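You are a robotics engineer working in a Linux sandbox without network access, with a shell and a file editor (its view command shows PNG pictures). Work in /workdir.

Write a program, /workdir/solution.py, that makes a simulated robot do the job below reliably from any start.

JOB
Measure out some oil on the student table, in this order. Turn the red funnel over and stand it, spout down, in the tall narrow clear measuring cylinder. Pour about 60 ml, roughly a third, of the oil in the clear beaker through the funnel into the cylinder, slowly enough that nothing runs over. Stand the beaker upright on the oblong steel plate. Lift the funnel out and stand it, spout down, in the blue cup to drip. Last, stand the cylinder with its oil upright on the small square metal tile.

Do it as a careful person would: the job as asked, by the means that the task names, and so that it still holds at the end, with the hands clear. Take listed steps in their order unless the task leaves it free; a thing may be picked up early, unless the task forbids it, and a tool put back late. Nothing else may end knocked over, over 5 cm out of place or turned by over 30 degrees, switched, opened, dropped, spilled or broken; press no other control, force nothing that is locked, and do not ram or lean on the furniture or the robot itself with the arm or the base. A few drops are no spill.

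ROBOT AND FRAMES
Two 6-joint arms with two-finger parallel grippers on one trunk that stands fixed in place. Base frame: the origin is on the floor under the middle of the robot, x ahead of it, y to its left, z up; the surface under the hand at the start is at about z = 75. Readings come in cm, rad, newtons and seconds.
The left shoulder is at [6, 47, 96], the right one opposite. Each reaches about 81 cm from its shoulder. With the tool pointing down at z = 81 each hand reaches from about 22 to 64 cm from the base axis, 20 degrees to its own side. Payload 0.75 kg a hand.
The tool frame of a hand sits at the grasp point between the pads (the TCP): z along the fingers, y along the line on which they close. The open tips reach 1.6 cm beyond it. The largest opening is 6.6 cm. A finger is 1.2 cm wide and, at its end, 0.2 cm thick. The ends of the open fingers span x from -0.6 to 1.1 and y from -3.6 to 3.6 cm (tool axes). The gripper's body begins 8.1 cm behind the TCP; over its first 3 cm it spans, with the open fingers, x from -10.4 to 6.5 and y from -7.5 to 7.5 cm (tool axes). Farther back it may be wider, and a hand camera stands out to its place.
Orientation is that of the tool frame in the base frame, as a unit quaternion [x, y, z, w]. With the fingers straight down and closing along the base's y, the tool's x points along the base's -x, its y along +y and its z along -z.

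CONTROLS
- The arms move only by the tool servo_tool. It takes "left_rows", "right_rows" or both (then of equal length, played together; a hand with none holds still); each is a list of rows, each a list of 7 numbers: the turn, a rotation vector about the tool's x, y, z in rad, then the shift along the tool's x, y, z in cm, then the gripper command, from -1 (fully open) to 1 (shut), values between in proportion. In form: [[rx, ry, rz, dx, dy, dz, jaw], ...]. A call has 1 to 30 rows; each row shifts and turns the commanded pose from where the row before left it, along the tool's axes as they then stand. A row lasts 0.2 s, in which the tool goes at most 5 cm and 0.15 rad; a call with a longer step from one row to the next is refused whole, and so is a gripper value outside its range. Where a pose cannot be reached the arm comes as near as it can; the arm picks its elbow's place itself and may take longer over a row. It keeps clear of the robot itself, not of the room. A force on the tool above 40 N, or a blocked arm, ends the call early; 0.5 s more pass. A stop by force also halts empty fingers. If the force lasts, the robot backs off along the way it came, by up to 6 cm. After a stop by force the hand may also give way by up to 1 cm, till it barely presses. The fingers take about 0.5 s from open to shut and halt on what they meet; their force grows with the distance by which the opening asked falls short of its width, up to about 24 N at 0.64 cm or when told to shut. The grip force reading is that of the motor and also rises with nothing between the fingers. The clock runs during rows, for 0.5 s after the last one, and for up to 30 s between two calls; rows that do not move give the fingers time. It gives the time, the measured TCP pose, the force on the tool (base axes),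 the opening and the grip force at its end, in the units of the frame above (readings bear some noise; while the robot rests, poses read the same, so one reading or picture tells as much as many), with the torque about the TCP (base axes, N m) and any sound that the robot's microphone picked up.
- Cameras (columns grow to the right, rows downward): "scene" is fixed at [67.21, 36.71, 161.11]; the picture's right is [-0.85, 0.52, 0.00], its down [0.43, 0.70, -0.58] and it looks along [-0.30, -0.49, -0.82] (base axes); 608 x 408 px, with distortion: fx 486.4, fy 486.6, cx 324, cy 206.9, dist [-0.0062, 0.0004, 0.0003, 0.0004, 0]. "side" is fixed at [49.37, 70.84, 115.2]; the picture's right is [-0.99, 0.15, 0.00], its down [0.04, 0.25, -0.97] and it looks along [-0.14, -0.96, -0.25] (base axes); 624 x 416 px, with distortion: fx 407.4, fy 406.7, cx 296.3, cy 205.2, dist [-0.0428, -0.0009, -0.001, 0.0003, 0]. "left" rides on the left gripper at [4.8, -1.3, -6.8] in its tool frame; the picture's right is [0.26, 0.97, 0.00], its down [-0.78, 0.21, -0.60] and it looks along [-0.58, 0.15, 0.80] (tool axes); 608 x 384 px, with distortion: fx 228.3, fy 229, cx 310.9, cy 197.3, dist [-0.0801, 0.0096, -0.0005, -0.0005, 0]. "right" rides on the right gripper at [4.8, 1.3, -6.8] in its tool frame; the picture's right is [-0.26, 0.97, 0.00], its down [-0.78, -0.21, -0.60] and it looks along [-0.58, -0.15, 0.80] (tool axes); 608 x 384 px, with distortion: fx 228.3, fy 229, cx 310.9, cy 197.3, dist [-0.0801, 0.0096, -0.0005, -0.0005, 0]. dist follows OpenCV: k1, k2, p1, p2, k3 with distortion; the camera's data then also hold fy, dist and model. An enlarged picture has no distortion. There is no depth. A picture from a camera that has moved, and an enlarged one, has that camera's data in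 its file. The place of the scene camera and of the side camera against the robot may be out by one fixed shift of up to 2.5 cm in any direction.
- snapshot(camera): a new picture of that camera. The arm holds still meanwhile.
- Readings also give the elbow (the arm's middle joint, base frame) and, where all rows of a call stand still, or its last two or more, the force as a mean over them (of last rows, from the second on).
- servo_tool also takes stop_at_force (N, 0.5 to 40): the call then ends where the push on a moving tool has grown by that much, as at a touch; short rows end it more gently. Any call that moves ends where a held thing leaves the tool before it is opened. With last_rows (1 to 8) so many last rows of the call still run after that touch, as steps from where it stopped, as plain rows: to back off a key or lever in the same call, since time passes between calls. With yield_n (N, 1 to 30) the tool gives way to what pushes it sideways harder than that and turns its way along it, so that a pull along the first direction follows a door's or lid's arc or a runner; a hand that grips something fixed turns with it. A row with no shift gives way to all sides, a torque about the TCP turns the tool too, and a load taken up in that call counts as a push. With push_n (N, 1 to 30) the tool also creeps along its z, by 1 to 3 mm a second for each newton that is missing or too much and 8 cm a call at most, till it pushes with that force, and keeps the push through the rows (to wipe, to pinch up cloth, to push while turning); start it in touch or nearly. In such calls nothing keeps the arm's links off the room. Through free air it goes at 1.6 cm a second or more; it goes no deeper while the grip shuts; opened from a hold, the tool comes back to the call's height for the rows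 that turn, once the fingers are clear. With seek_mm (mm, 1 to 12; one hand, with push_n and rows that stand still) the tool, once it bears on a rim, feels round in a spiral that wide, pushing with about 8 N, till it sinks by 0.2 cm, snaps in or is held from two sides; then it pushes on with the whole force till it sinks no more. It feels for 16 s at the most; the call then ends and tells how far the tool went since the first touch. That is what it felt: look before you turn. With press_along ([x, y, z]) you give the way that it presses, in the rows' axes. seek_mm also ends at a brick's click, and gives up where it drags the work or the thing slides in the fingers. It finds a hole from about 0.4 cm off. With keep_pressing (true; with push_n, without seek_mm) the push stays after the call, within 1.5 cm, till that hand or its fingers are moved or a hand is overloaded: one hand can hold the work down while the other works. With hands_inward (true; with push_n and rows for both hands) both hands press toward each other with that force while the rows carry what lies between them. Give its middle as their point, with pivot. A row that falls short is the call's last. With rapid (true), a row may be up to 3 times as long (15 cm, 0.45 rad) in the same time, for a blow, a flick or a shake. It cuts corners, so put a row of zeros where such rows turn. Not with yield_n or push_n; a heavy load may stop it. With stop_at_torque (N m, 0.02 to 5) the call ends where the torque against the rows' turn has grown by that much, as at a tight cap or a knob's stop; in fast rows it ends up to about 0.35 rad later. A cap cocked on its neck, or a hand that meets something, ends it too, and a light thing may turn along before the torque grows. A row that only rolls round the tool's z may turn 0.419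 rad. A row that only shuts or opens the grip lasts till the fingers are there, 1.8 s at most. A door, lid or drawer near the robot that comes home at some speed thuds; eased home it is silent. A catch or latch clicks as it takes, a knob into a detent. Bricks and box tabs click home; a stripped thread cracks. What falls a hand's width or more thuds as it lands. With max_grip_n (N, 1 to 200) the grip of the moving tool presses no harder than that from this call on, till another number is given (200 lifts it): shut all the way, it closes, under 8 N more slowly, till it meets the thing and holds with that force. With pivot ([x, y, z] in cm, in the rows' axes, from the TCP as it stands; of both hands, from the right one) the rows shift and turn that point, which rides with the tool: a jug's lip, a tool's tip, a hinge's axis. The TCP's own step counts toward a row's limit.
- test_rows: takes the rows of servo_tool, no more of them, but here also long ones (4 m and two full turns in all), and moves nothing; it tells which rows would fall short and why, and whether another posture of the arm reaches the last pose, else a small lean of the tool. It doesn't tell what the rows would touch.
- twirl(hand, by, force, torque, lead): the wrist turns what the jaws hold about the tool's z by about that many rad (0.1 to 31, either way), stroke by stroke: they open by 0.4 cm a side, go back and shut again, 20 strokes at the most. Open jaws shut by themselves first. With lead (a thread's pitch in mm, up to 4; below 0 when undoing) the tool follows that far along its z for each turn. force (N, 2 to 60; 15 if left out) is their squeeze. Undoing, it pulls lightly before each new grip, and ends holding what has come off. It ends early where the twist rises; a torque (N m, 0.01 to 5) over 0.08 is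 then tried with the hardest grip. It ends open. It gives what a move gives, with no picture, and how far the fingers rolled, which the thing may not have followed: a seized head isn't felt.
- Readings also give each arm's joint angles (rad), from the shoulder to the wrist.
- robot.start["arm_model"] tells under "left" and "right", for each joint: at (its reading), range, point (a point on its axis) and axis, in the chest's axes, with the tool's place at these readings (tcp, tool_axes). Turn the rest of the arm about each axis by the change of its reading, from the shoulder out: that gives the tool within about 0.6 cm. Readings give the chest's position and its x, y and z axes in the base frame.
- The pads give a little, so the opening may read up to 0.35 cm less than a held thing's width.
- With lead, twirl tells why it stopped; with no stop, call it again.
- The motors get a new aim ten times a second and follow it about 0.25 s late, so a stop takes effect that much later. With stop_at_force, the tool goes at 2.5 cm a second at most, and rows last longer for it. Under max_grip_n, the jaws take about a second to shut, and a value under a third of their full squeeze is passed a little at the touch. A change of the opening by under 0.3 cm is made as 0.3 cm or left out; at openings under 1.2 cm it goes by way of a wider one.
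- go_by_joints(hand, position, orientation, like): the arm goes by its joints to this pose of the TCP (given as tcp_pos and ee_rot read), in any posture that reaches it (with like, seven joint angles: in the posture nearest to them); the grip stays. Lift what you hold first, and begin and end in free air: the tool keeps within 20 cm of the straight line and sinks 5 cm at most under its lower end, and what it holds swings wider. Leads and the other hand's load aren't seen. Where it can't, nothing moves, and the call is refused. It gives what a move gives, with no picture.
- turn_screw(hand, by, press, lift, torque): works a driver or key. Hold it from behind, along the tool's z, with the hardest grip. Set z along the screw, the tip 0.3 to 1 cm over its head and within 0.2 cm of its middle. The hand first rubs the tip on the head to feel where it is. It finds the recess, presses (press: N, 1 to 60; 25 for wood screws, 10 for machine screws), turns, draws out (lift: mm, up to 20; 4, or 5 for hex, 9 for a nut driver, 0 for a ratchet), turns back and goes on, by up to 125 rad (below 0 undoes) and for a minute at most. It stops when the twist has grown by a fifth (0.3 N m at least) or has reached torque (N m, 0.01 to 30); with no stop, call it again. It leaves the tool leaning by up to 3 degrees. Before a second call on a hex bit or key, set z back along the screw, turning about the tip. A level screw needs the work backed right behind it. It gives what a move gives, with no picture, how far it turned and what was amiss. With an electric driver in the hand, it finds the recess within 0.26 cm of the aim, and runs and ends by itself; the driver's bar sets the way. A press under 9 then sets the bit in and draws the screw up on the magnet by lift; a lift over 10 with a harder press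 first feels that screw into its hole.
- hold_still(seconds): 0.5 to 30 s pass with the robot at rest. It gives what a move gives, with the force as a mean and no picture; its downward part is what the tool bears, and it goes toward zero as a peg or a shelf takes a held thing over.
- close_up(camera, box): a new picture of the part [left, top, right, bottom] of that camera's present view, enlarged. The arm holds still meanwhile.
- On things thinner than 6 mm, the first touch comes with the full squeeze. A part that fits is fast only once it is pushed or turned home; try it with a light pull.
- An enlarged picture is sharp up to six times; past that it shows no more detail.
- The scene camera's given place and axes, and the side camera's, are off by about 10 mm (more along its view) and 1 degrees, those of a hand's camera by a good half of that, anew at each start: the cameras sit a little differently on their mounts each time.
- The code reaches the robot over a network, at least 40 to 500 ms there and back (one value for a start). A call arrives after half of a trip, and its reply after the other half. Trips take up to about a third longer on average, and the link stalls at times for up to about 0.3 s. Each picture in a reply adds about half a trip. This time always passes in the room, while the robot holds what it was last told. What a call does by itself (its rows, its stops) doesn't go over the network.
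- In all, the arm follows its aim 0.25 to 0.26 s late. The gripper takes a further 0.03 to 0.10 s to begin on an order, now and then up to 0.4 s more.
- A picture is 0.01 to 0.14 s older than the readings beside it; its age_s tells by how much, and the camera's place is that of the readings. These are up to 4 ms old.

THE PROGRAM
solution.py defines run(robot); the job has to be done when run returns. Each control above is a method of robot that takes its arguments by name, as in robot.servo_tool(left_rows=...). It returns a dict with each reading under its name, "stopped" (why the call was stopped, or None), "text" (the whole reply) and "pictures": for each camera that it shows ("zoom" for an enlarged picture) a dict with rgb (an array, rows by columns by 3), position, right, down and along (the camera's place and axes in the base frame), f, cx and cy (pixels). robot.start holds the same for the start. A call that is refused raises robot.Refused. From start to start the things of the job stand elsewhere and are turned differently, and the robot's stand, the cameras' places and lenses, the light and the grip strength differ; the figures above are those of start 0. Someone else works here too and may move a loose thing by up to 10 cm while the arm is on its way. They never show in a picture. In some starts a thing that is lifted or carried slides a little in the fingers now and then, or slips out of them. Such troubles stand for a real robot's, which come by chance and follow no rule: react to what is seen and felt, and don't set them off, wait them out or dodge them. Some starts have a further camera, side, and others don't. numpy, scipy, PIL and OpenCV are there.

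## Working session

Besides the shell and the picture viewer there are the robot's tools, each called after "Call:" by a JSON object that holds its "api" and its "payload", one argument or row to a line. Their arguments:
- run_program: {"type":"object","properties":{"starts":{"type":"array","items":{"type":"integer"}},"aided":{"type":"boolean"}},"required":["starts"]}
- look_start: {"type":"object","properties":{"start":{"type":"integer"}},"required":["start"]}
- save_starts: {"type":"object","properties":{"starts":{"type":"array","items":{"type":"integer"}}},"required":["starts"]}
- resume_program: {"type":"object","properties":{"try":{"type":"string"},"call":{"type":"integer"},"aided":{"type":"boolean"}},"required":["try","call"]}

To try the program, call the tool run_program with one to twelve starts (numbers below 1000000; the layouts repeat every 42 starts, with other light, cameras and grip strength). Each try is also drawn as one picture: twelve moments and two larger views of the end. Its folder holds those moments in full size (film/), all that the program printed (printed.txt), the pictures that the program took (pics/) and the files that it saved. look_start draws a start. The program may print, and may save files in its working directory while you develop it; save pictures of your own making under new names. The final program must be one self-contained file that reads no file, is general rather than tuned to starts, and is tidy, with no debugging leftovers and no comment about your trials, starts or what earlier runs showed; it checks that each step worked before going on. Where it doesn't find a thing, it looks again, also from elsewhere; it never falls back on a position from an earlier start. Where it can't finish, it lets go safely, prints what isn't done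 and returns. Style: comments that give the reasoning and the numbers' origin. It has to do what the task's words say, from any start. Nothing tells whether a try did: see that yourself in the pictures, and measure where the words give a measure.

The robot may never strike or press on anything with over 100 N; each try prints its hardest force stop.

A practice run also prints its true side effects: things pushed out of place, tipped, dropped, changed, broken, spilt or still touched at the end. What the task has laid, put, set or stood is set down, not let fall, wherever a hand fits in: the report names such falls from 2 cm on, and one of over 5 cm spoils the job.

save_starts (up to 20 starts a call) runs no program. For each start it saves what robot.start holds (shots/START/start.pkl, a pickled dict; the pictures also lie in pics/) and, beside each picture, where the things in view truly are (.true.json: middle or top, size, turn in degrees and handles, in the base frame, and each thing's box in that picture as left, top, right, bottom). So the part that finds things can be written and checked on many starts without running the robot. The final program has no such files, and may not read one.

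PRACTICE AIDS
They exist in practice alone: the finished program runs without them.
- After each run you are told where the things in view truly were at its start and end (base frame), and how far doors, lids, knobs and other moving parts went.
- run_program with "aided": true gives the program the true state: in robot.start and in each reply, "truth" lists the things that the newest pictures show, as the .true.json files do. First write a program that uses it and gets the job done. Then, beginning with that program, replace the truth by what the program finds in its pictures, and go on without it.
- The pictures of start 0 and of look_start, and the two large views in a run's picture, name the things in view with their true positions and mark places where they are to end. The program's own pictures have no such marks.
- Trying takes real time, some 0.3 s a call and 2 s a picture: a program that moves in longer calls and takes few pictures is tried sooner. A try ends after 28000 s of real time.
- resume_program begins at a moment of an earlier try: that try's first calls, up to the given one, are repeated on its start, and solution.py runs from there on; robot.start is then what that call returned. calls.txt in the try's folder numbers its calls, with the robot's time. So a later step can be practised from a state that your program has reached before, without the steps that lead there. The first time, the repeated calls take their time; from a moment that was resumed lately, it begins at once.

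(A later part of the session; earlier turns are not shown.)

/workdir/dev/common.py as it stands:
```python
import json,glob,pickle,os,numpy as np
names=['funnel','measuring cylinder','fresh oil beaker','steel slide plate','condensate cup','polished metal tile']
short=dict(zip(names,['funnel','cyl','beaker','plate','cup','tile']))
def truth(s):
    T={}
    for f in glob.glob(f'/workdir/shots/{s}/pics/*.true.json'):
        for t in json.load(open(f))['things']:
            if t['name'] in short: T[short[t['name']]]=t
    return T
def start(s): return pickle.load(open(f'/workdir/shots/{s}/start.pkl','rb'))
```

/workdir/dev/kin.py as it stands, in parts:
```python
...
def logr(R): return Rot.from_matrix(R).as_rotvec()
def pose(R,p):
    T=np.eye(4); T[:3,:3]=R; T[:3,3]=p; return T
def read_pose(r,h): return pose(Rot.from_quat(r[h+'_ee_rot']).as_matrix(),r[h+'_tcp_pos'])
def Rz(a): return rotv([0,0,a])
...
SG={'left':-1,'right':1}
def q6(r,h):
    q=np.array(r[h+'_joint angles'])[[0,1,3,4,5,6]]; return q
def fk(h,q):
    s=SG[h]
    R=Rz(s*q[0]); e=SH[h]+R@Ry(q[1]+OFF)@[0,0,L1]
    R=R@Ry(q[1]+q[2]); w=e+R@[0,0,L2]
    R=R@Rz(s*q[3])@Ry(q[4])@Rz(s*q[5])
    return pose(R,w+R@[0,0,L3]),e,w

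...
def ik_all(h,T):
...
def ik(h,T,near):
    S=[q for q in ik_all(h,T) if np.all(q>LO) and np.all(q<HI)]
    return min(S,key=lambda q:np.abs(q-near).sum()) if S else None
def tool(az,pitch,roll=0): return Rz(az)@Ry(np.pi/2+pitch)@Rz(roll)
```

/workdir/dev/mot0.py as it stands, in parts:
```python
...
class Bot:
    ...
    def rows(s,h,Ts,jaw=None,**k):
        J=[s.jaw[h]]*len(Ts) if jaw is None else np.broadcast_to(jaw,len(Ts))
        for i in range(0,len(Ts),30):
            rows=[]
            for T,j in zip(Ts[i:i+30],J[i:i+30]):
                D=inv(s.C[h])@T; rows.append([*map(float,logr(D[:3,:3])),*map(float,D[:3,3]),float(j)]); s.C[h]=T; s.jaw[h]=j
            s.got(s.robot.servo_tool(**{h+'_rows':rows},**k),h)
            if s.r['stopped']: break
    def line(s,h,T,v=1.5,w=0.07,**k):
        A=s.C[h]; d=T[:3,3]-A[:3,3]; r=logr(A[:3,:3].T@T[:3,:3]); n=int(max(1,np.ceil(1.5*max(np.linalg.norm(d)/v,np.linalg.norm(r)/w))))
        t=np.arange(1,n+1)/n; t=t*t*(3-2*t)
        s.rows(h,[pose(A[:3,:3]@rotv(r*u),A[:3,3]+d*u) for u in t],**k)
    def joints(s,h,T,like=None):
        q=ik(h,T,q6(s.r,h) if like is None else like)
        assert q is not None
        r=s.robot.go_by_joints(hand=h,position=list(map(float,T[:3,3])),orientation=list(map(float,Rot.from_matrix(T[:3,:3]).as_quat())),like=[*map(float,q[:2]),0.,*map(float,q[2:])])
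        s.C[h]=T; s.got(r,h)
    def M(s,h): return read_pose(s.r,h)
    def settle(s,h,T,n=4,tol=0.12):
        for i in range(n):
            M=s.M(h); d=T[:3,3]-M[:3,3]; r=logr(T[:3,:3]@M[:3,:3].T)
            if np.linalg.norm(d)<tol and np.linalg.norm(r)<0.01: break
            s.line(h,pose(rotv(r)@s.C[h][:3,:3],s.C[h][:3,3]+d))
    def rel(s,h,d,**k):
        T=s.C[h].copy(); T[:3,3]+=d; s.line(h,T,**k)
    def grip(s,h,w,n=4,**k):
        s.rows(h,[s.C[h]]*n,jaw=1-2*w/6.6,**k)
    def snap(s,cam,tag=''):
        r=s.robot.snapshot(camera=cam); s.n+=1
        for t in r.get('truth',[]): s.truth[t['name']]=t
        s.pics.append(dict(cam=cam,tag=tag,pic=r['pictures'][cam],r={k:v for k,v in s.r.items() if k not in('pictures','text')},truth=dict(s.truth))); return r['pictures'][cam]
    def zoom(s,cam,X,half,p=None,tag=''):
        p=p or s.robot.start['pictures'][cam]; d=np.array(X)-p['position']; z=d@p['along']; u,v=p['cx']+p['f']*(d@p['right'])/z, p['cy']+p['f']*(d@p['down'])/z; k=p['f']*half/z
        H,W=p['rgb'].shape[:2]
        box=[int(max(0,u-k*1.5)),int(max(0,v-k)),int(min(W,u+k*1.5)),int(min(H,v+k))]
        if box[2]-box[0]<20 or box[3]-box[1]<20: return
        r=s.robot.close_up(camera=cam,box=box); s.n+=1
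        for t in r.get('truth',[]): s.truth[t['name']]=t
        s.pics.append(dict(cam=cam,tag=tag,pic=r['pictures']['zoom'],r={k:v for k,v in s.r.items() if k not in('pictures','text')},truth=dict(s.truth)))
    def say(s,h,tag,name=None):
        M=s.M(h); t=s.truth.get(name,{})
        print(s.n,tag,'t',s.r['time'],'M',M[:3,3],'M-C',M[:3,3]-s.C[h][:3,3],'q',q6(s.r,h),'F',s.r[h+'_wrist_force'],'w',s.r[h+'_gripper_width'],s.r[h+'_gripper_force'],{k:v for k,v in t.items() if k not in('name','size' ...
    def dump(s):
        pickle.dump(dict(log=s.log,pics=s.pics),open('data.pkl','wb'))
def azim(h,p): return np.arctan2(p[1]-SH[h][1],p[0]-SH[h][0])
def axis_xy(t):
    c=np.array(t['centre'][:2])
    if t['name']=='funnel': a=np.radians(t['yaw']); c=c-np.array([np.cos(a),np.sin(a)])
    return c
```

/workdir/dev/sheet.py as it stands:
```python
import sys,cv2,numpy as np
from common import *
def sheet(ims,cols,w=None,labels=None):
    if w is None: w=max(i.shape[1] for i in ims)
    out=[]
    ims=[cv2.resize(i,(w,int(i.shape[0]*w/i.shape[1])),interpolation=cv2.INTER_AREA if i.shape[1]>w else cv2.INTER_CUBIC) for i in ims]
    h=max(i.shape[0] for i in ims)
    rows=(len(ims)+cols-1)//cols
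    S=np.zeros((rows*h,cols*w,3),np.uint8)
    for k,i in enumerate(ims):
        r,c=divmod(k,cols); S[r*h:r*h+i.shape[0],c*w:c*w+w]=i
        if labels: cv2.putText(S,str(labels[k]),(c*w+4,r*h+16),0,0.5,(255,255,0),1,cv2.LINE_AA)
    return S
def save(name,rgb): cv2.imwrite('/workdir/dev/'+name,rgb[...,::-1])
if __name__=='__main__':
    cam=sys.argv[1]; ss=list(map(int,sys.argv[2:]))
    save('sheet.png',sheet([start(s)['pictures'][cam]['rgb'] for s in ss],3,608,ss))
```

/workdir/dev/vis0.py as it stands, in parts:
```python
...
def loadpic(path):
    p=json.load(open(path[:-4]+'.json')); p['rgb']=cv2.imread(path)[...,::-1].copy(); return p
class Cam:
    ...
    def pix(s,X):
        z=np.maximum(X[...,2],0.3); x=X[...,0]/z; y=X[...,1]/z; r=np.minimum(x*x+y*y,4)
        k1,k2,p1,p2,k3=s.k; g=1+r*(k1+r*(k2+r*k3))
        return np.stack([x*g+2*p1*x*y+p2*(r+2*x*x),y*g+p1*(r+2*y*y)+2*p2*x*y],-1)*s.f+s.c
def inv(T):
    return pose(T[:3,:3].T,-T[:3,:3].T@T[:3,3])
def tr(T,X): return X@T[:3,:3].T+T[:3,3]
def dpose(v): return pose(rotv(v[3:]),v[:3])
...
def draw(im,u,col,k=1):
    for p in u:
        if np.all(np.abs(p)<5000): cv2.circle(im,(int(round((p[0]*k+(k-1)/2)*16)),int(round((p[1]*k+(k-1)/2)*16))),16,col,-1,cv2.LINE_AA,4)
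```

View /workdir/dev/h_006_start1.png

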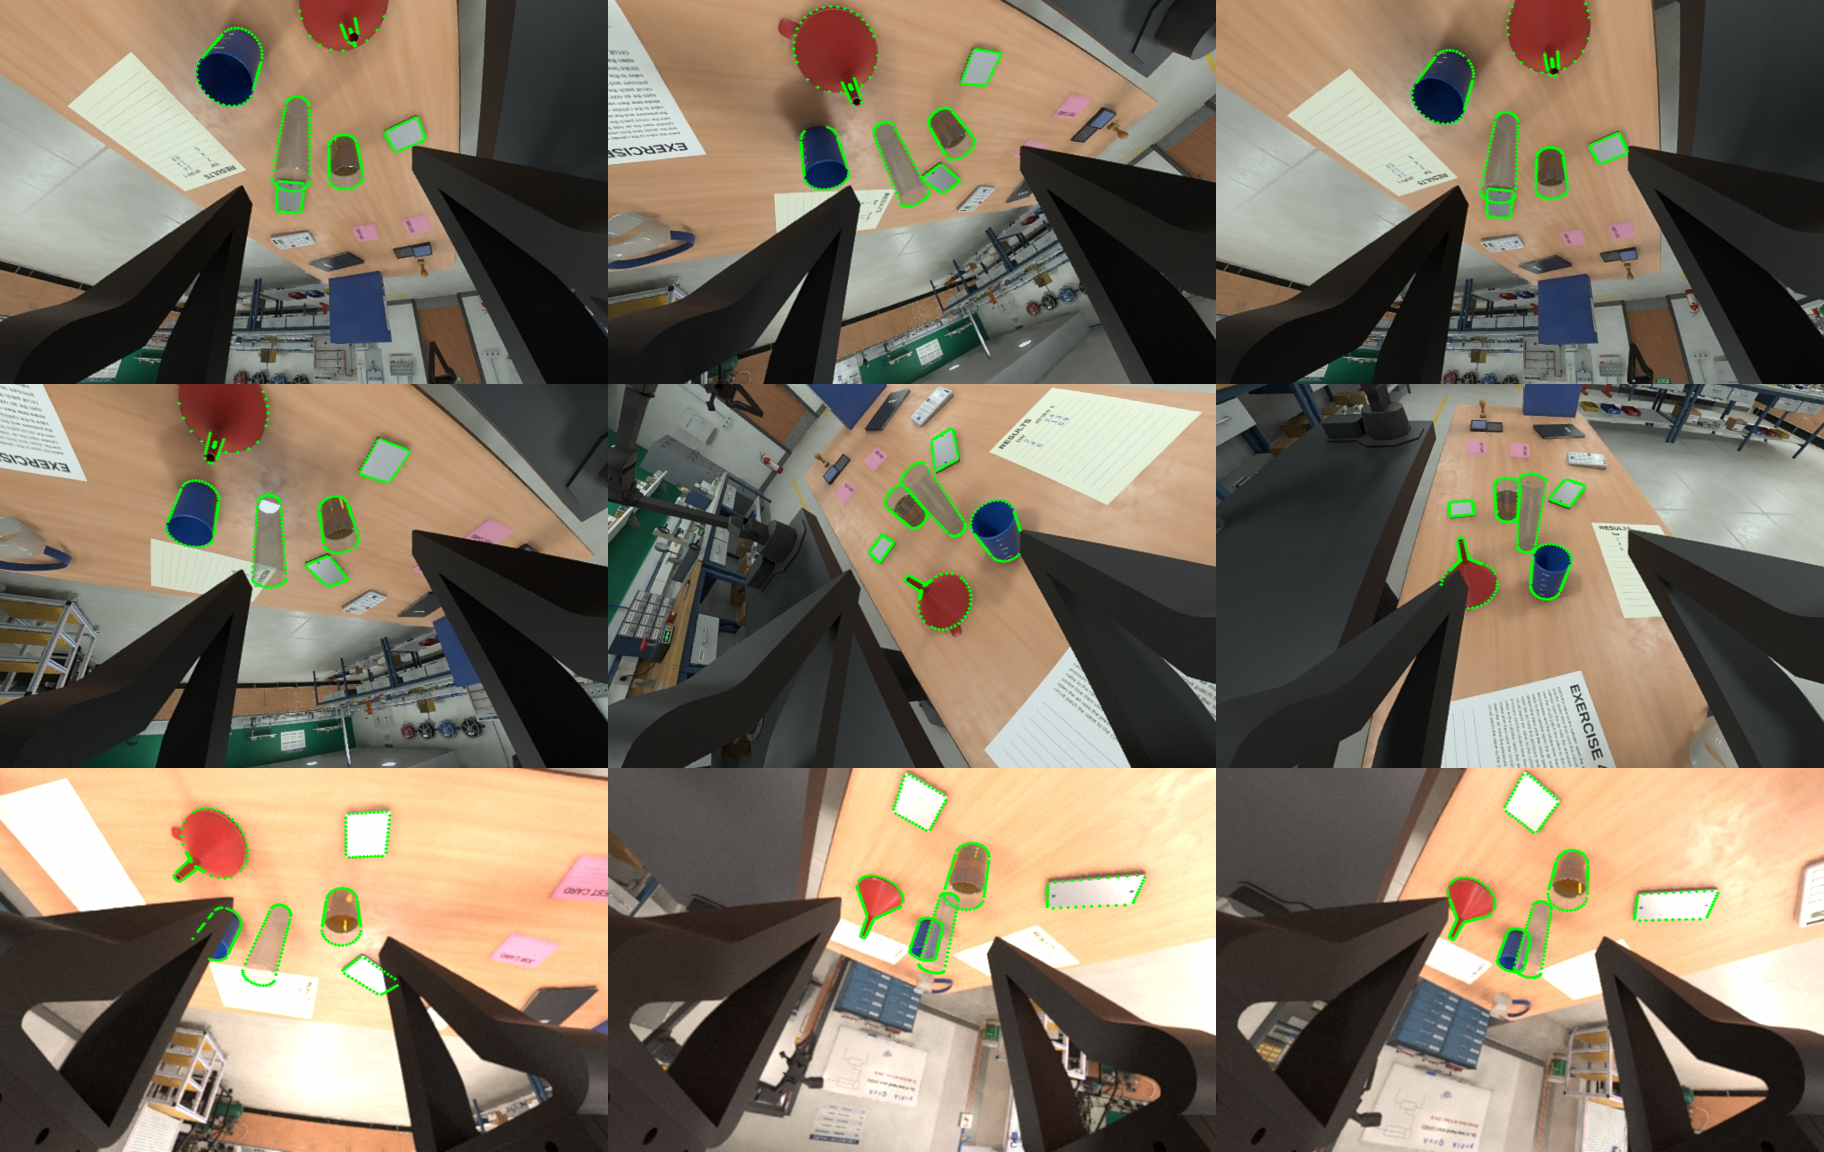

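```bash
cd /workdir/dev; cat > herr2.py <<'E'
from vis0 import *
import pickle
D=pickle.load(open('herr.pkl','rb'))
def torque(h,q,load=0):
    def pe(q):
        T,e,w=fk(h,q); return 0.9*(e[2]*0.6)+0.8*(e[2]+w[2])/2+0.8*(T@[-1.5,0,-12,1])[2]
    return np.array([(pe(q+1e-4*np.eye(6)[i])-pe(q))/1e-4 for i in range(6)])*0.0981
for run in ['006_start1','006_start4','006_start19']:
  for h in ['right','left']:
    L=[d for d in D if d[0]==run and d[1]==h and d[5]>200]
    Cm=pose(np.eye(3),[4.8,1.3*SG[h],-6.8]); tq=[torque(h,d[2]) for d in L]
    for mode in ['off','off+flex','off+sign','off+tcp']:
        def res(x):
            r=[]
            for d,t in zip(L,tq):
                q=d[2]; dq=x[:6].copy()
                if mode=='off+flex': dq-=x[12:18]*t/[1,3,2,.6,.6,.1]
                if mode=='off+sign': dq-=x[12:18]*np.tanh(t/0.05)
                T=fk(h,q+dq)[0]@inv(fk(h,q)[0])@d[3]
                if mode=='off+tcp': T[:3,3]+=x[12:15]*50
                E=inv(T@Cm@dpose(x[6:12]))@d[4]@Cm
                r+=[E[:3,3]/0.1,logr(E[:3,:3])/0.003]
            return np.r_[np.concatenate(r),x[:6]/0.1,x[6:9]/1,x[9:12]/0.02,x[12:]/0.03]
        r=least_squares(res,np.zeros(18),loss='soft_l1'); e=r.fun[:-18].reshape(-1,6)
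        print(run[4:],h[0],mode.ljust(8),len(L),'rms %.2fcm %.2fdeg'%(np.sqrt((e[:,:3]**2).mean())*.1,np.degrees(np.sqrt((e[:,3:]**2).mean())*.003)),'dq',np.degrees(r.x[:6]).round(1),'mnt',r.x[6:9].round(1),np.degrees(r.x[9:12]).round(1),np.degrees(r.x[12:]).round(1) if mode!='off' else '')
E
python3 herr2.py
```

```text
start1 r off      17 rms 0.23cm 0.24deg dq [-0.7 -1.1  1.2  4.2 -3.1  1.2] mnt [ 0.5 -0.5  0.3] [ 0.1 -0.   0.1] 
start1 r off+flex 17 rms 0.19cm 0.21deg dq [-0.7 -1.6 -4.2  4.1 -3.1  1.2] mnt [ 0.5 -0.4  0.1] [ 0.1 -0.1  0.1] [-0.   0.3  3.   0.1 -0.7 -0. ]
start1 r off+sign 17 rms 0.23cm 0.24deg dq [-0.7 -1.1  1.1  4.2 -3.   1.2] mnt [ 0.5 -0.5  0.3] [ 0.1 -0.   0.1] [-0.  -0.1  0.1  0.  -0.   0. ]
start1 r off+tcp  17 rms 0.08cm 0.11deg dq [-1.1  0.  -0.4  4.2 -2.6  0.9] mnt [ 0.3 -0.6  0.7] [ 0.1 -0.1  0.1] [-1.  -0.6  0.1  0.   0.   0. ]
start1 l off      17 rms 0.32cm 0.41deg dq [-0.8  0.3 -0.1  1.5  0.8 -1.2] mnt [-0.3  0.1 -0.4] [-0.5  0.4 -0.1] 
start1 l off+flex 17 rms 0.26cm 0.33deg dq [-1.   1.4  4.2  1.7  1.  -1.4] mnt [-0.2 -0.  -0.3] [-0.7  0.3 -0. ] [ 0.  -0.7 -2.5  0.3  0.4  0.7]
start1 l off+sign 17 rms 0.30cm 0.36deg dq [-0.8  0.8 -0.2  1.5  1.  -1.2] mnt [-0.3  0.1 -0.4] [-0.5  0.4 -0.1] [-0.  -0.5 -0.   0.1 -0.   0.3]
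start1 l off+tcp  17 rms 0.29cm 0.35deg dq [-0.3 -0.3  0.1  1.5  1.  -0.6] mnt [-0.4 -0.1 -0.5] [-0.6  0.4 -0. ] [ 0.5  0.3 -0.4  0.   0.   0. ]
start4 r off      17 rms 0.39cm 0.27deg dq [-0.2 -0.8  0.7  0.9 -1.8  5.4] mnt [ 0.3  0.7 -0.1] [-0.4  0.  -0. ] 
start4 r off+flex 17 rms 0.34cm 0.31deg dq [ 0.1 -1.2 -3.6  0.8 -1.9  5.7] mnt [ 0.1  0.6 -0.3] [-0.5 -0.1 -0. ] [-0.   0.4  2.4 -0.1 -0.4 -0.2]
start4 r off+sign 17 rms 0.33cm 0.33deg dq [ 0.  -1.4  0.7  0.9 -2.   5.6] mnt [ 0.2  0.6 -0.2] [-0.4  0.  -0. ] [ 0.   0.7  0.1 -0.1  0.  -0.6]
start4 r off+tcp  17 rms 0.21cm 0.19deg dq [-0.7  0.3 -0.5  0.9 -1.5  4.9] mnt [0.1 0.3 0.1] [-0.5 -0.1  0.1] [-1.2  0.2  0.1  0.   0.   0. ]
start4 l off      17 rms 0.23cm 0.29deg dq [ 0.5  0.8 -0.6 -2.9  2.3 -0.1] mnt [-0.4 -0.2  0.7] [-0.2  0.2  0.1] 
start4 l off+flex 17 rms 0.23cm 0.23deg dq [ 0.5  0.9 -2.9 -2.8  2.3 -0.1] mnt [-0.4 -0.2  0.7] [-0.3  0.3  0.1] [-0.  -0.   1.3 -0.4 -0.8 -0.6]
start4 l off+sign 17 rms 0.24cm 0.23deg dq [ 0.5  0.8 -0.5 -2.8  2.3 -0.1] mnt [-0.4 -0.2  0.7] [-0.2  0.3  0.1] [ 0.   0.1 -0.  -0.2 -0.2 -0.4]
start4 l off+tcp  17 rms 0.15cm 0.27deg dq [ 0.6  0.4 -0.6 -2.8  2.8 -0. ] mnt [-0.1 -0.3 -0.1] [-0.3  0.1  0.1] [ 0.7 -0.5 -1.2  0.   0.   0. ]
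start19 r off      17 rms 0.21cm 0.16deg dq [-0.4  0.1 -0.2  0.6  0.7 -3. ] mnt [ 0.1 -0.   0.4] [ 0.2  0.3 -0.2] 
start19 r off+flex 17 rms 0.15cm 0.18deg dq [-0.1 -0.1 -5.4  0.3  0.7 -2.6] mnt [-0.  -0.1  0.4] [ 0.   0.3 -0.2] [ 0.   0.   3.  -0.5 -0.5 -0.1]
start19 r off+sign 17 rms 0.21cm 0.16deg dq [-0.3  0.  -0.2  0.6  0.7 -2.9] mnt [ 0.1 -0.   0.5] [ 0.2  0.3 -0.2] [-0.   0.  -0.  -0.1  0.   0.1]
start19 r off+tcp  17 rms 0.20cm 0.15deg dq [-0.5  0.2 -0.3  0.6  0.7 -3.2] mnt [ 0.  -0.1  0.7] [ 0.2  0.3 -0.2] [-0.4 -0.1  0.2  0.   0.   0. ]
start19 l off      17 rms 0.17cm 0.23deg dq [-0.2 -0.6  0.8  0.5 -0.5 -2.4] mnt [-0.  -0.1  0.5] [-0.5  0.3 -0. ] 
start19 l off+flex 17 rms 0.18cm 0.19deg dq [-0.2 -0.6 -1.6  0.3 -0.3 -2.4] mnt [-0.  -0.1  0.4] [-0.4  0.4  0. ] [-0.  -0.   1.3 -0.3 -1.2 -0.2]
start19 l off+sign 17 rms 0.18cm 0.20deg dq [-0.3 -0.6  0.8  0.4 -0.3 -2.5] mnt [-0.  -0.2  0.4] [-0.4  0.4  0. ] [-0.  -0.   0.1 -0.1 -0.3 -0.1]
start19 l off+tcp  17 rms 0.11cm 0.16deg dq [ 0.1 -0.3 -0.1  0.4 -0.2 -2. ] mnt [-0.2 -0.1  0.7] [-0.5  0.3  0. ] [-0.3  0.5 -0.3  0.   0.   0. ]
```

```bash
cd /workdir/dev; cat > fing0.py <<'E'
from vis0 import *
from common import *
from sheet import *
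ims=[]
for s in range(0,46,3):
    st=start(s)
    for h in ['left','right']:
        c=Cam(st['pictures'][h]); T=inv(read_pose(st,h))@c.T
        if h=='right': print(s,h,T[:3,3].round(2),T[:3,2].round(2),T[:3,0].round(2),c.f,c.c,c.k[:2],c.rgb.shape,np.percentile(c.rgb,[50,95]))
        if s<12:
            for sg in (-1,1):
                u=c.pix(tr(inv(T),np.array([[0.25,3.4*sg,1.6],[-0.25,3.4*sg,1.6],[0,3.3*sg,0]]))); x,y=u[0].astype(int)
                im=cv2.resize((255*(c.rgb[y-25:y+50,x-38:x+38]/255)**0.5).astype(np.uint8),None,fx=6,fy=6,interpolation=cv2.INTER_CUBIC); draw(im,u-[x-38,y-25],(0,255,0),6); ims.append(im)
save('s1.png',sheet(ims[:12],4))
E
python3 fing0.py
```

```text
0 right [ 4.66  1.27 -6.83] [-0.58 -0.15  0.8 ] [-0.26  0.97  0.  ] [228.3 229. ] [310.9 197.3] [-0.08  0.01] (384, 608, 3) [122. 221.]
3 right [ 4.76  1.35 -6.83] [-0.58 -0.15  0.8 ] [-0.26  0.97  0.  ] [228.3 229. ] [310.9 197.3] [-0.08  0.01] (384, 608, 3) [119. 248.]
6 right [ 4.7   1.24 -6.78] [-0.58 -0.15  0.8 ] [-0.25  0.97  0.  ] [228.3 229. ] [310.9 197.3] [-0.08  0.01] (384, 608, 3) [117. 221.]
9 right [ 4.76  1.18 -6.81] [-0.58 -0.15  0.8 ] [-0.26  0.97 -0.  ] [228.3 229. ] [310.9 197.3] [-0.08  0.01] (384, 608, 3) [134. 228.]
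12 right [ 4.8   1.32 -6.82] [-0.58 -0.15  0.8 ] [-0.26  0.97 -0.  ] [228.3 229. ] [310.9 197.3] [-0.08  0.01] (384, 608, 3) [140. 255.]
15 right [ 4.67  1.22 -6.79] [-0.58 -0.15  0.8 ] [-0.26  0.97 -0.  ] [228.3 229. ] [310.9 197.3] [-0.08  0.01] (384, 608, 3) [110. 229.]
18 right [ 4.84  1.29 -6.82] [-0.58 -0.15  0.8 ] [-0.26  0.97  0.  ] [228.3 229. ] [310.9 197.3] [-0.08  0.01] (384, 608, 3) [118. 231.]
21 right [ 4.78  1.18 -6.82] [-0.58 -0.15  0.8 ] [-0.26  0.97  0.  ] [228.3 229. ] [310.9 197.3] [-0.08  0.01] (384, 608, 3) [121. 225.]
24 right [ 4.82  1.26 -6.81] [-0.58 -0.16  0.8 ] [-0.26  0.97  0.  ] [228.3 229. ] [310.9 197.3] [-0.08  0.01] (384, 608, 3) [113. 205.]
27 right [ 4.67  1.16 -6.84] [-0.58 -0.15  0.8 ] [-0.26  0.97  0.  ] [228.3 229. ] [310.9 197.3] [-0.08  0.01] (384, 608, 3) [102. 220.]
30 right [ 4.69  1.34 -6.8 ] [-0.58 -0.15  0.8 ] [-0.26  0.97 -0.  ] [228.3 229. ] [310.9 197.3] [-0.08  0.01] (384, 608, 3) [131. 242.]
33 right [ 4.79  1.3  -6.82] [-0.58 -0.15  0.8 ] [-0.26  0.97  0.  ] [228.3 229. ] [310.9 197.3] [-0.08  0.01] (384, 608, 3) [128. 228.]
36 right [ 4.78  1.16 -6.82] [-0.58 -0.15  0.8 ] [-0.26  0.97 -0.  ] [228.3 229. ] [310.9 197.3] [-0.08  0.01] (384, 608, 3) [126. 230.]
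39 right [ 4.7   1.36 -6.83] [-0.58 -0.15  0.8 ] [-0.26  0.97  0.  ] [228.3 229. ] [310.9 197.3] [-0.08  0.01] (384, 608, 3) [126. 217.]
42 right [ 4.74  1.31 -6.81] [-0.58 -0.15  0.8 ] [-0.26  0.97  0.  ] [228.3 229. ] [310.9 197.3] [-0.08  0.01] (384, 608, 3) [118. 204.]
45 right [ 4.7   1.27 -6.82] [-0.58 -0.15  0.8 ] [-0.26  0.97  0.  ] [228.3 229. ] [310.9 197.3] [-0.08  0.01] (384, 608, 3) [115. 201.]
```

View /workdir/dev/s1.png

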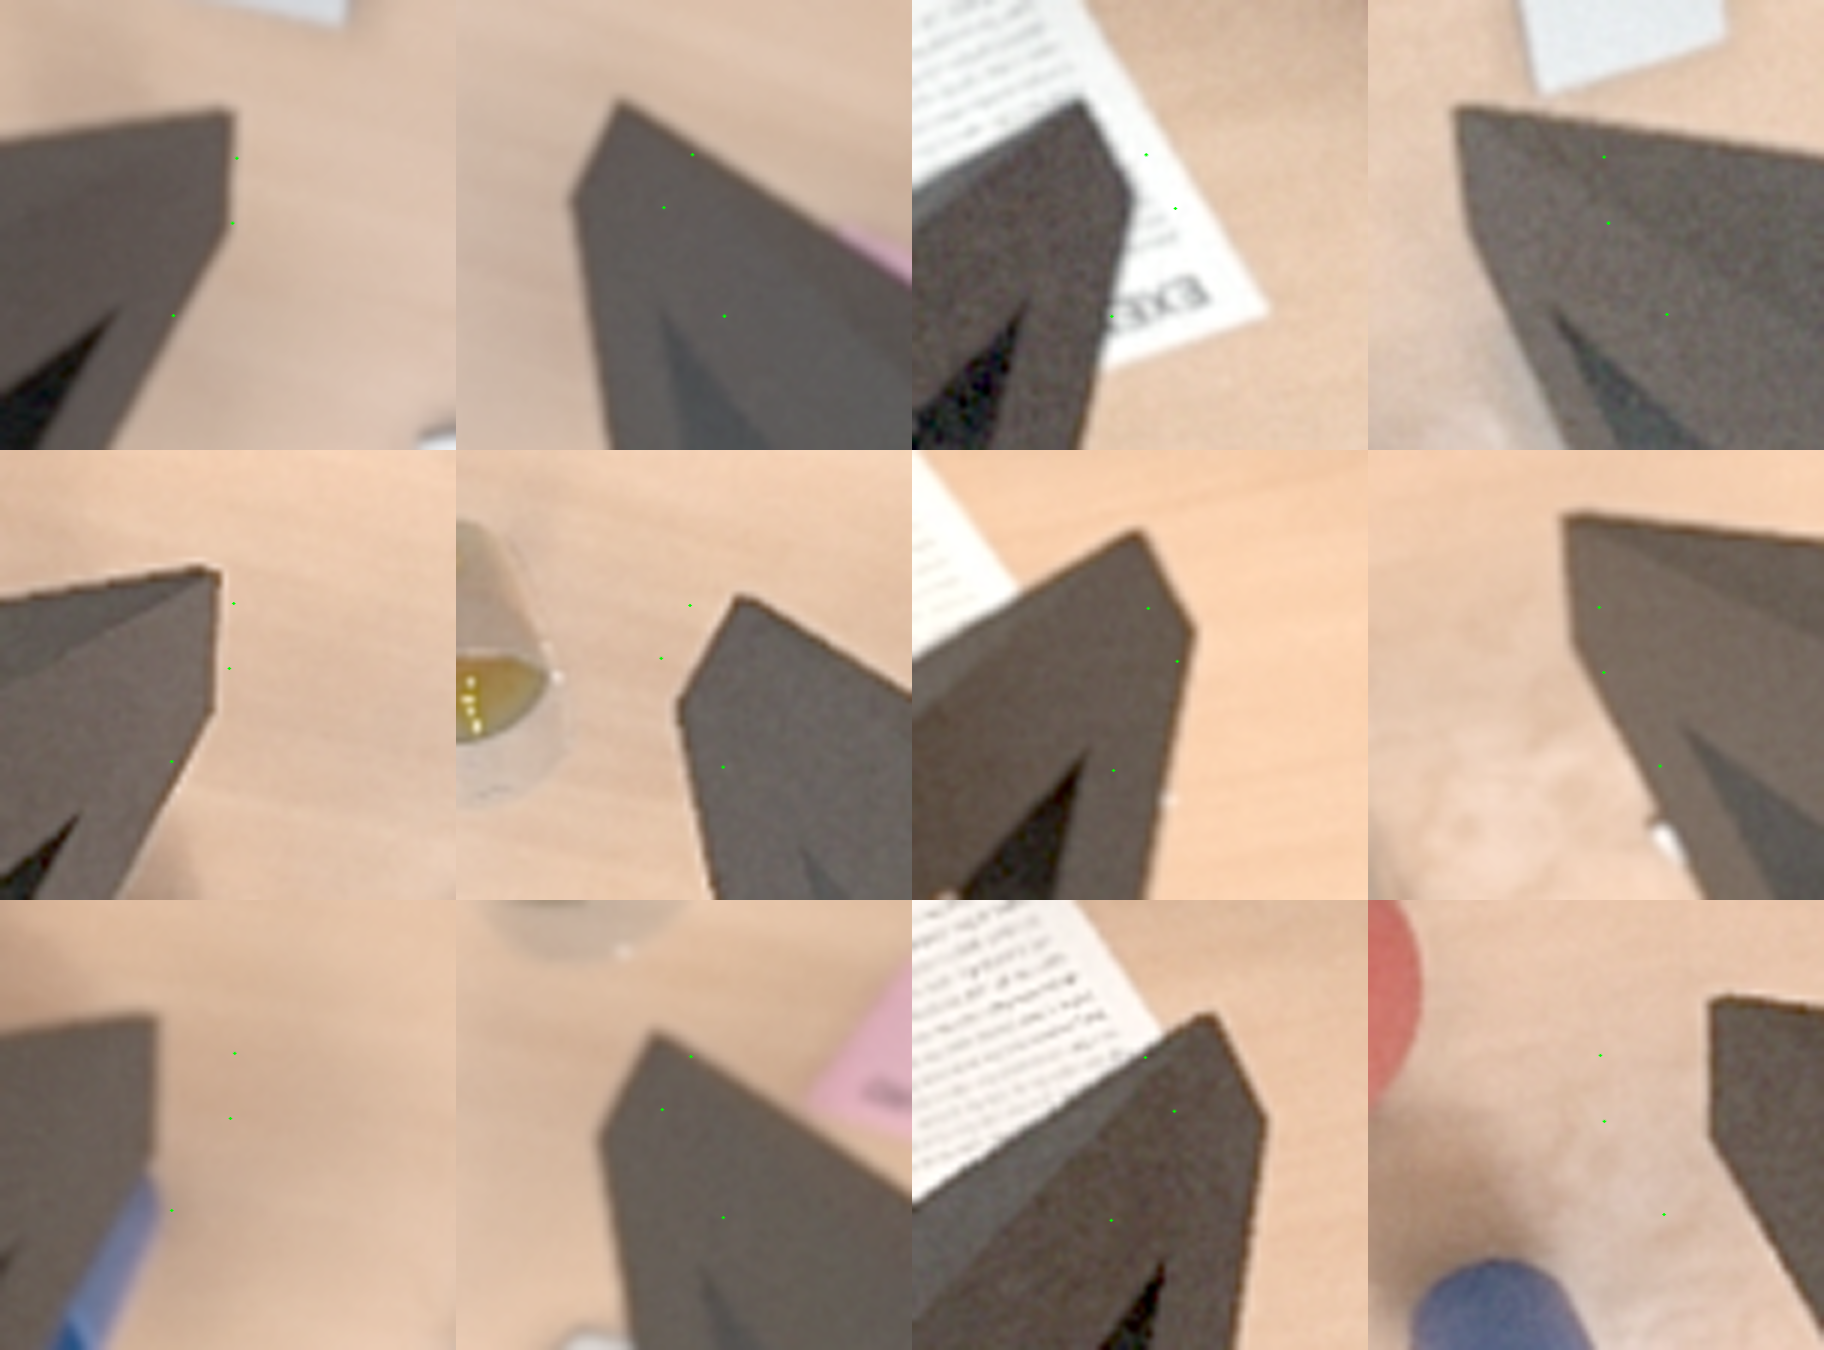

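```bash
cd /workdir/dev; cat > fing1.py <<'E'
from vis0 import *
from common import *
from sheet import *
import itertools,pickle
from scipy.sparse import lil_matrix
def fmodel(m,w):
    x0,x1,yin,a,b,x2,th,c,d,zt=m; X=[];T=[]
    for sg in (-1,1):
        y=w/2+yin
        for A,B,n in (([x1,y,zt],[x0,y,zt],6),([x0,y,zt],[x0-a*4.5,y+b*4.5,zt-4.5],16),([x2+c*3.5,y+th+d*3.5,zt-3.5],[x2,y+th,zt],16)):
            A=np.array(A)*[1,sg,1];B=np.array(B)*[1,sg,1]; t=np.linspace(0.15,0.85,n) if n==6 else np.linspace(0.06,0.94,n)
            X.append(A+t[:,None]*(B-A)); T.append(np.tile(sg*(B-A)/np.linalg.norm(B-A),(n,1)))
    return np.vstack(X),np.vstack(T)
def con(cam,Tc,x,m,w):
    X,T=fmodel(m,w); A=inv(Tc@dpose(x)); u=cam.pix(tr(A,X)); v=cam.pix(tr(A,X+.01*T))-u; v/=np.linalg.norm(v,axis=1,keepdims=True)
    return u,np.stack([-v[:,1],v[:,0]],1)
m=np.array([-0.3,0.65,0.05,0.27,0.0,0.65,0.15,0.27,0.3,1.6])
items=[]
for s in range(46):
    st=start(s)
    for h in ['left','right']:
        c=Cam(st['pictures'][h]); items.append([c,inv(read_pose(st,h))@c.T,6.6,len(items)])
D=json.load(open('/workdir/runs/005_start0/pics/049_right.json'))
for n,w in ((51,4.95),(53,3.3)): items.append([Cam(loadpic('/workdir/runs/005_start0/pics/%03d_right.png'%n)),items[1][1],w,1])
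N=92; xs=np.zeros((N,6))
def meas(cam,u,nn,rng):
    g=cam.g; t=np.arange(-rng-2,rng+2.01,.25); P=(u[:,None]+t[None,:,None]*nn[:,None]).astype(np.float32)
    V=cv2.remap(g,P[...,0],P[...,1],cv2.INTER_LINEAR,borderMode=cv2.BORDER_REPLICATE)
    G=cv2.GaussianBlur(np.gradient(V,axis=1),(0,1),3)*4
    S=G*(np.roll(V,8,1)<110)*np.exp(-.5*(t/rng)**2); i=np.clip(S.argmax(1),1,len(t)-2); j=np.arange(len(u)); a,b,c=G[j,i-1],G[j,i],G[j,i+1]
    return t[i]+np.clip(0.125*(a-c)/np.minimum(a-2*b+c,-1e-9),-.25,.25),b>8
for it in items:
    cam,Tc,w,k=it; cam.g=cam.rgb.astype(np.float32).max(2)
    if w<6: continue
    B=cv2.GaussianBlur(np.log(cam.g+20),(0,0),2); gx=cv2.Sobel(B,-1,1,0); gy=cv2.Sobel(B,-1,0,1)
    X,T=fmodel(m,w); u,nn=con(cam,Tc,np.zeros(6),m,w); Xc=tr(inv(Tc),X); g=np.arange(-1.3,1.31,.1); V=np.array(list(itertools.product(g,g,g[::2])))
    ui=np.clip(cam.pix(Xc[None]-V[:,None]).round().astype(int),0,[cam.w-1,cam.h-1])
    S=(gx[ui[...,1],ui[...,0]]*nn[:,0]+gy[ui[...,1],ui[...,0]]*nn[:,1]).sum(1); xs[k,:3]=V[S.argmax()]
m0=m.copy(); sm=np.array([1,1,.1,1,1,1,1,1,1,.01])
for rng in [12,8,5,3,2,2]:
    H=np.zeros((N*6+10,)*2); g=np.zeros(N*6+10); R=[]
    for cam,Tc,w,k in items:
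        u,nn=con(cam,Tc,xs[k],m,w); off,ok=meas(cam,u,nn,rng); p=np.r_[xs[k],m]
        J=np.stack([((con(cam,Tc,(p+1e-4*e)[:6],(p+1e-4*e)[6:],w)[0]-u)*nn).sum(1)/1e-4 for e in np.eye(16)],1)
        s=max(0.3,rng/4); W=ok/(1+(off/s/1.5)**2)/s**2; I=np.r_[k*6:k*6+6,N*6:N*6+10]; H[np.ix_(I,I)]+=J.T@(J*W[:,None]); g[I]+=J.T@(W*off); R.append(off*ok)
    sp=np.r_[np.tile([.4]*3+[.006]*3,N),sm]; H+=np.diag(sp**-2); g-=np.r_[xs.ravel(),m-m0]/sp**2
    d=np.linalg.solve(H,g); xs+=d[:-10].reshape(-1,6); m+=d[-10:]; print(rng,m,np.median(np.abs(R)))
print('sd m',np.sqrt(np.diag(np.linalg.inv(H)))[-10:]); print('mount mean L',xs[::2].mean(0),'R',xs[1::2].mean(0),'sd',xs.std(0))
print('post sd',np.sqrt(np.diag(np.linalg.inv(H)))[:6]); print(np.median(np.array(R),0).round(1))
for s in (1,4,19): print(s,'l',(items[2*s][1][:3,:3]@xs[2*s,:3]),np.degrees(items[2*s][1][:3,:3]@xs[2*s,3:]),'r',items[2*s+1][1][:3,:3]@xs[2*s+1,:3],np.degrees(items[2*s+1][1][:3,:3]@xs[2*s+1,3:]))
ims=[]
for cam,Tc,w,k in items[:4]+items[-2:]:
    im=cv2.resize(cam.rgb[100:340,120:480],None,fx=2,fy=2); draw(im,con(cam,Tc,xs[k],m,w)[0]-[120,100],(0,255,0),2); ims.append(im)
save('s1.png',sheet(ims,3,600))
E
python3 fing1.py
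```

```text
12 [-0.181  0.65  -0.05   0.327  0.075  0.77   0.171  0.214  0.409  1.596] 1.0824044048786163
8 [-0.213  0.65  -0.043  0.35   0.094  0.743  0.225  0.205  0.425  1.597] 0.23387444112449884
5 [-0.242  0.651 -0.025  0.355  0.097  0.714  0.243  0.206  0.424  1.6  ] 0.13352515920996666
3 [-0.268  0.649 -0.008  0.355  0.097  0.691  0.251  0.207  0.42   1.602] 0.10057474672794342
2 [-0.284  0.64   0.002  0.354  0.097  0.678  0.252  0.208  0.418  1.604] 0.08173818141222
2 [-0.288  0.639  0.005  0.354  0.097  0.674  0.252  0.208  0.417  1.604] 0.07441016659140587
sd m [0.044 1.    0.008 0.003 0.002 0.043 0.017 0.002 0.005 0.01 ]
mount mean L [-0.015  0.033 -0.137  0.     0.003 -0.   ] R [ 0.109  0.026  0.002 -0.001  0.002  0.   ] sd [0.336 0.355 0.648 0.005 0.004 0.006]
post sd [0.038 0.043 0.033 0.003 0.003 0.001]
[-0.  -0.  -0.   0.   0.   0.  -0.  -0.  -0.  -0.  -0.  -0.  -0.   0.  -0.  -0.   0.  -0.   0.   0.   0.   0.1 -0.  -0.   0.   0.   0.  -0.   0.  -0.  -0.  -0.  -0.   0.   0.  -0.   0.   0.  -0.1
 -0.  -0.   0.   0.   0.1  0.   0.   0.   0.   0.  -0.  -0.  -0.   0.   0.  -0.  -0.  -0.  -0.  -0.  -0.  -0.   0.  -0.  -0.  -0.   0.  -0.  -0.  -0.  -0.   0.  -0.  -0.  -0.  -0.  -0. ]
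1 l [-0.272 -0.016 -0.203] [-0.378  0.388 -0.382] r [ 0.103 -0.507  0.829] [ 0.388 -0.027  0.022]
4 l [-0.471 -0.205  0.467] [-0.009  0.108 -0.299] r [-0.06   0.326  0.028] [-0.506 -0.201 -0.012]
19 l [-0.316 -0.111  0.533] [-0.616  0.251  0.455] r [-0.166 -0.078  0.484] [ 0.013  0.11  -0.174]
```

View /workdir/dev/s1.png

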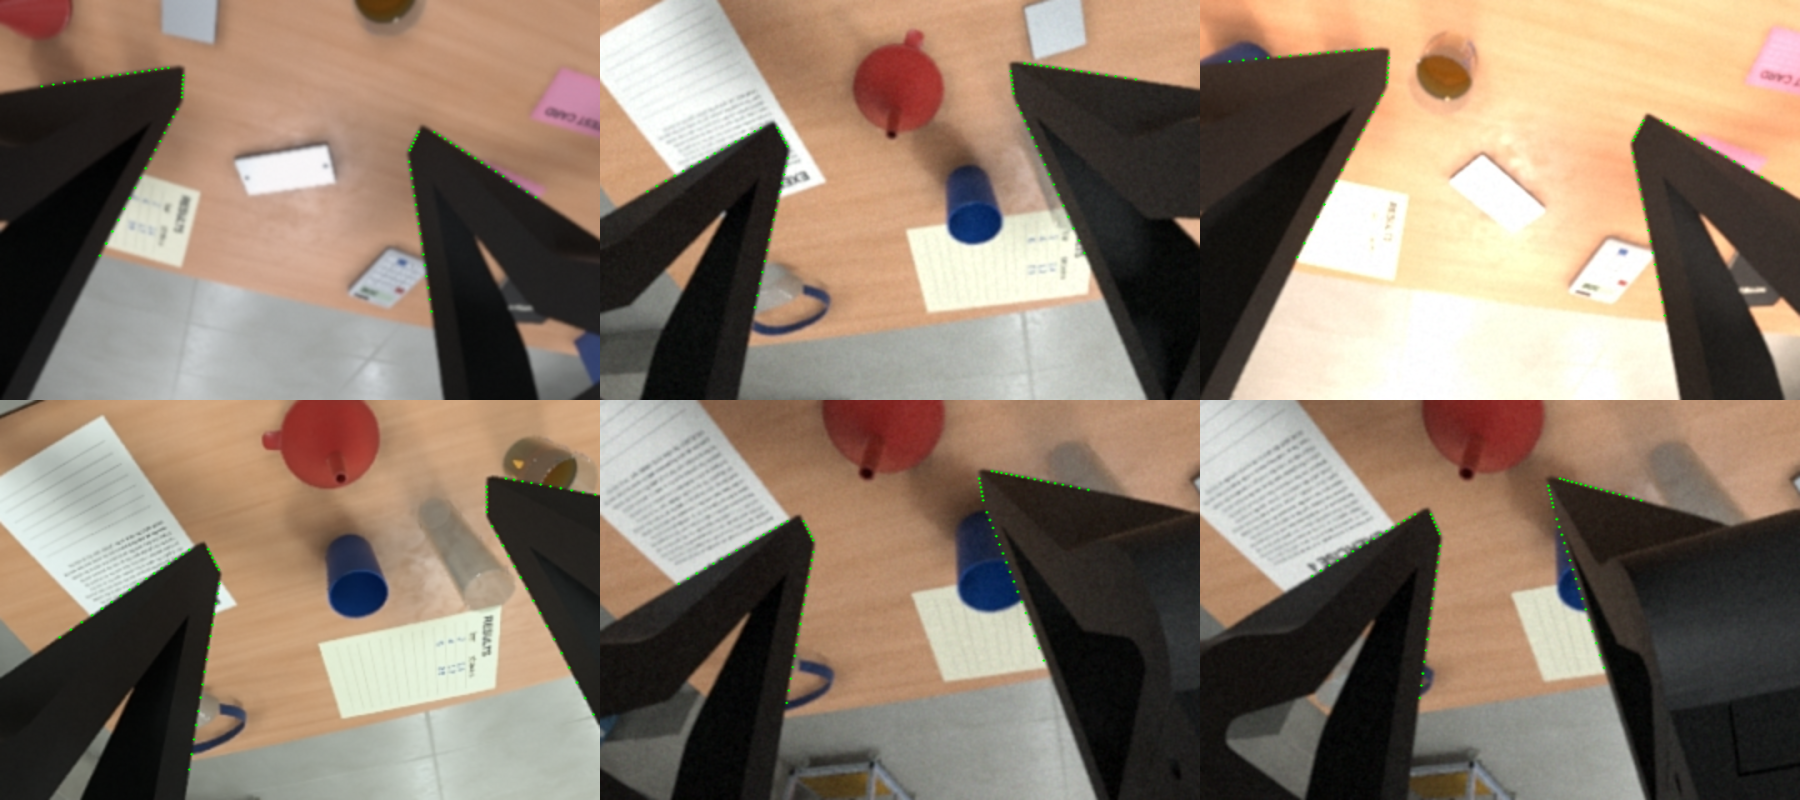

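```bash
cd /workdir/dev; cat > e2h.py <<'E'
_log=open('log.txt','w')
_p=print
def print(*a,**k): _p(*a,file=_log,flush=True)
DQ={'right':np.radians([-0.5,0.2,-0.3,0.6,0.7,-3.2]),'left':np.radians([0.1,-0.3,-0.1,0.4,-0.2,-2.0])}
DS={'right':np.array([-0.35,-0.09,0.17]),'left':np.array([-0.26,0.44,-0.26])}
def toread(b,h,T,near=None):
    T=T.copy(); T[:3,3]-=DS[h]; q=ik(h,T,q6(b.r,h) if near is None else near); return fk(h,q-DQ[h])[0]
def true(b,h):
    T=fk(h,q6(b.r,h)+DQ[h])[0]@inv(fk(h,q6(b.r,h))[0])@b.M(h); T[:3,3]+=DS[h]; return T
def goto(b,h,T,settle=4,**k):
    R=toread(b,h,T); off=b.C[h][:3,3]-b.M(h)[:3,3]; A=R.copy(); A[:3,3]+=[0,0,0.6]
    b.line(h,A,**k); b.settle(h,R,settle)
def back(T,d,up=0):
    T=T.copy(); T[:3,3]-=d*T[:3,2]; T[2,3]+=up; return T
def views(b,X,half,tag=''):
    b.zoom('side',X,half,tag=tag); b.zoom('scene',X,half,tag=tag)
E
cat > e2.py <<'E'
def run(robot):
    b=Bot(robot); h='right'
    try:
        b.joints('left',pose(tool(-0.6,1.2),[32,30,110]))
        f=axis_xy(b.truth['funnel']); c=axis_xy(b.truth['measuring cylinder'])
        G=pose(tool(azim(h,f)+0.15,0.1),[*f,83.4]); G[:3,3]-=G[:3,2]*0.5+G[:3,0]*0.1
        b.joints(h,toread(b,h,back(G,7,14)),np.array([0,0,1,0,-1,0])); b.grip(h,4)
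        goto(b,h,back(G,7,0)); b.say(h,'pre'); b.snap(h)
        goto(b,h,G,v=1); b.say(h,'at','funnel'); b.snap(h); views(b,G[:3,3],12)
        b.grip(h,0); b.say(h,'shut','funnel')
        b.rel(h,[0,0,3],v=0.7); b.say(h,'lift','funnel'); b.snap(h)
        b.rel(h,[0,0,15]); b.say(h,'lift','funnel')
        T=b.C[h]; q=q6(b.r,h); sg=-1 if q[5]>0 else 1
        for i in range(2): b.line(h,b.C[h]@pose(Rz(sg*1.4),[0,0,0]),w=0.14)
        b.say(h,'rolled','funnel')
        D=pose(tool(azim(h,c)+0.15,-0.1,np.pi),[*c,93.2]); D[:3,3]-=D[:3,2]*0.5+D[:3,0]*0.1
        print(ik_all(h,D))
        goto(b,h,back(D,0,7)); b.say(h,'above','funnel'); b.snap(h); views(b,D[:3,3],14)
        goto(b,h,D,v=0.7); b.say(h,'in','funnel'); print(b.truth['measuring cylinder']); views(b,D[:3,3],12)
        for w in [1.6,2.2,3,4,5,5.8,6.6]:
            b.rows(h,[b.C[h]]*3,jaw=np.linspace(b.jaw[h] if w>2 else 1-2*1.0/6.6,1-2*w/6.6,4)[1:]); b.say(h,'open%s'%w,'funnel')
            if w in (3,5,6.6): b.zoom('side',D[:3,3],12)
        b.rel(h,[0,0,-1.5],v=0.4); b.say(h,'down','funnel')
        b.line(h,back(b.C[h],8),v=1); b.say(h,'back','funnel'); print(b.truth['measuring cylinder']); views(b,D[:3,3],12)
        b.line(h,back(b.C[h],6,12))
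        b.joints(h,pose(tool(0.9,1.0),[32,-22,100]),np.array([0,0,1,0,1,0]))
        h='left'; p=axis_xy(b.truth['fresh oil beaker'])
        G=pose(tool(-1.35,0.55),[*p,80.0]); G[:3,3]+=G[:3,2]*0.3
        b.joints(h,toread(b,h,back(G,8,10)),np.array([0,0,1,0,-1,0]))
        goto(b,h,back(G,6)); b.say(h,'pre','fresh oil beaker'); b.snap(h)
        goto(b,h,back(G,3.5),v=0.7); b.say(h,'pre','fresh oil beaker'); b.snap(h); views(b,G[:3,3],9)
        b.line(h,b.C[h]@pose(np.eye(3),[0,0,3.5]),v=0.5); b.say(h,'at','fresh oil beaker'); b.snap(h)
        b.grip(h,0); b.say(h,'shut','fresh oil beaker')
        b.rel(h,[0,0,3],v=0.7); b.say(h,'lift','fresh oil beaker'); views(b,G[:3,3],9)
    finally: b.dump()
E
cat kin.py mot0.py e2h.py e2.py > ../solution.py
```

```text
(no output)
```

Call:
{"api": "run_program", "payload": {
  "starts": [19],
  "aided": true
}}

```text
start 19: the program ran to its end; ended at 88 s after 61 calls; force stops 0; side effects: cylinder glass tipped; sample new is still touched; picture: runs/007_start19/film.png
truly, at the start (base frame, cm): funnel middle [36.0, -14.0, 81.2], turned 173.0 degrees; measuring cylinder middle [45.6, -2.4, 83.5], turned -107.0 degrees; fresh oil beaker middle [29.7, 13.4, 79.5], turned -6.0 degrees; steel slide plate middle [52.9, 28.4, 75.6], turned 5.0 degrees; condensate cup middle [53.5, -12.9, 79.5], turned -129.0 degrees; polished metal tile middle [30.1, 3.5, 75.4], turned -98.0 degrees
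truly, at the end (base frame, cm): funnel middle [46.4, -40.8, 77.5], turned 163.0 degrees; measuring cylinder middle [50.4, -2.2, 77.5], turned -51.0 degrees; valve stand middle [764.2, -213.7, 115.4], turned -90.0 degrees; fresh oil beaker middle [29.9, 13.4, 81.4], turned -4.0 degrees; steel slide plate middle [52.9, 28.4, 75.6], turned 5.0 degrees; condensate cup middle [53.5, -12.9, 79.5], turned -129.0 degrees; polished metal tile middle [30.1, 3.5, 75.4], turned -98.0 degrees; exercise sheet middle [34.9, -46.0, 75.0], its own corners [[18.8, -37.4, 75.0], [21.4, -58.2, 75.0], [50.9, -54.6, 75.0], [48.3, -33.7, 75.0]], 100% lying open; index card middle [28.0, 52.0, 75.1], turned -86.0 degrees; index card middle [45.0, 50.0, 75.1], turned -96.0 degrees
```

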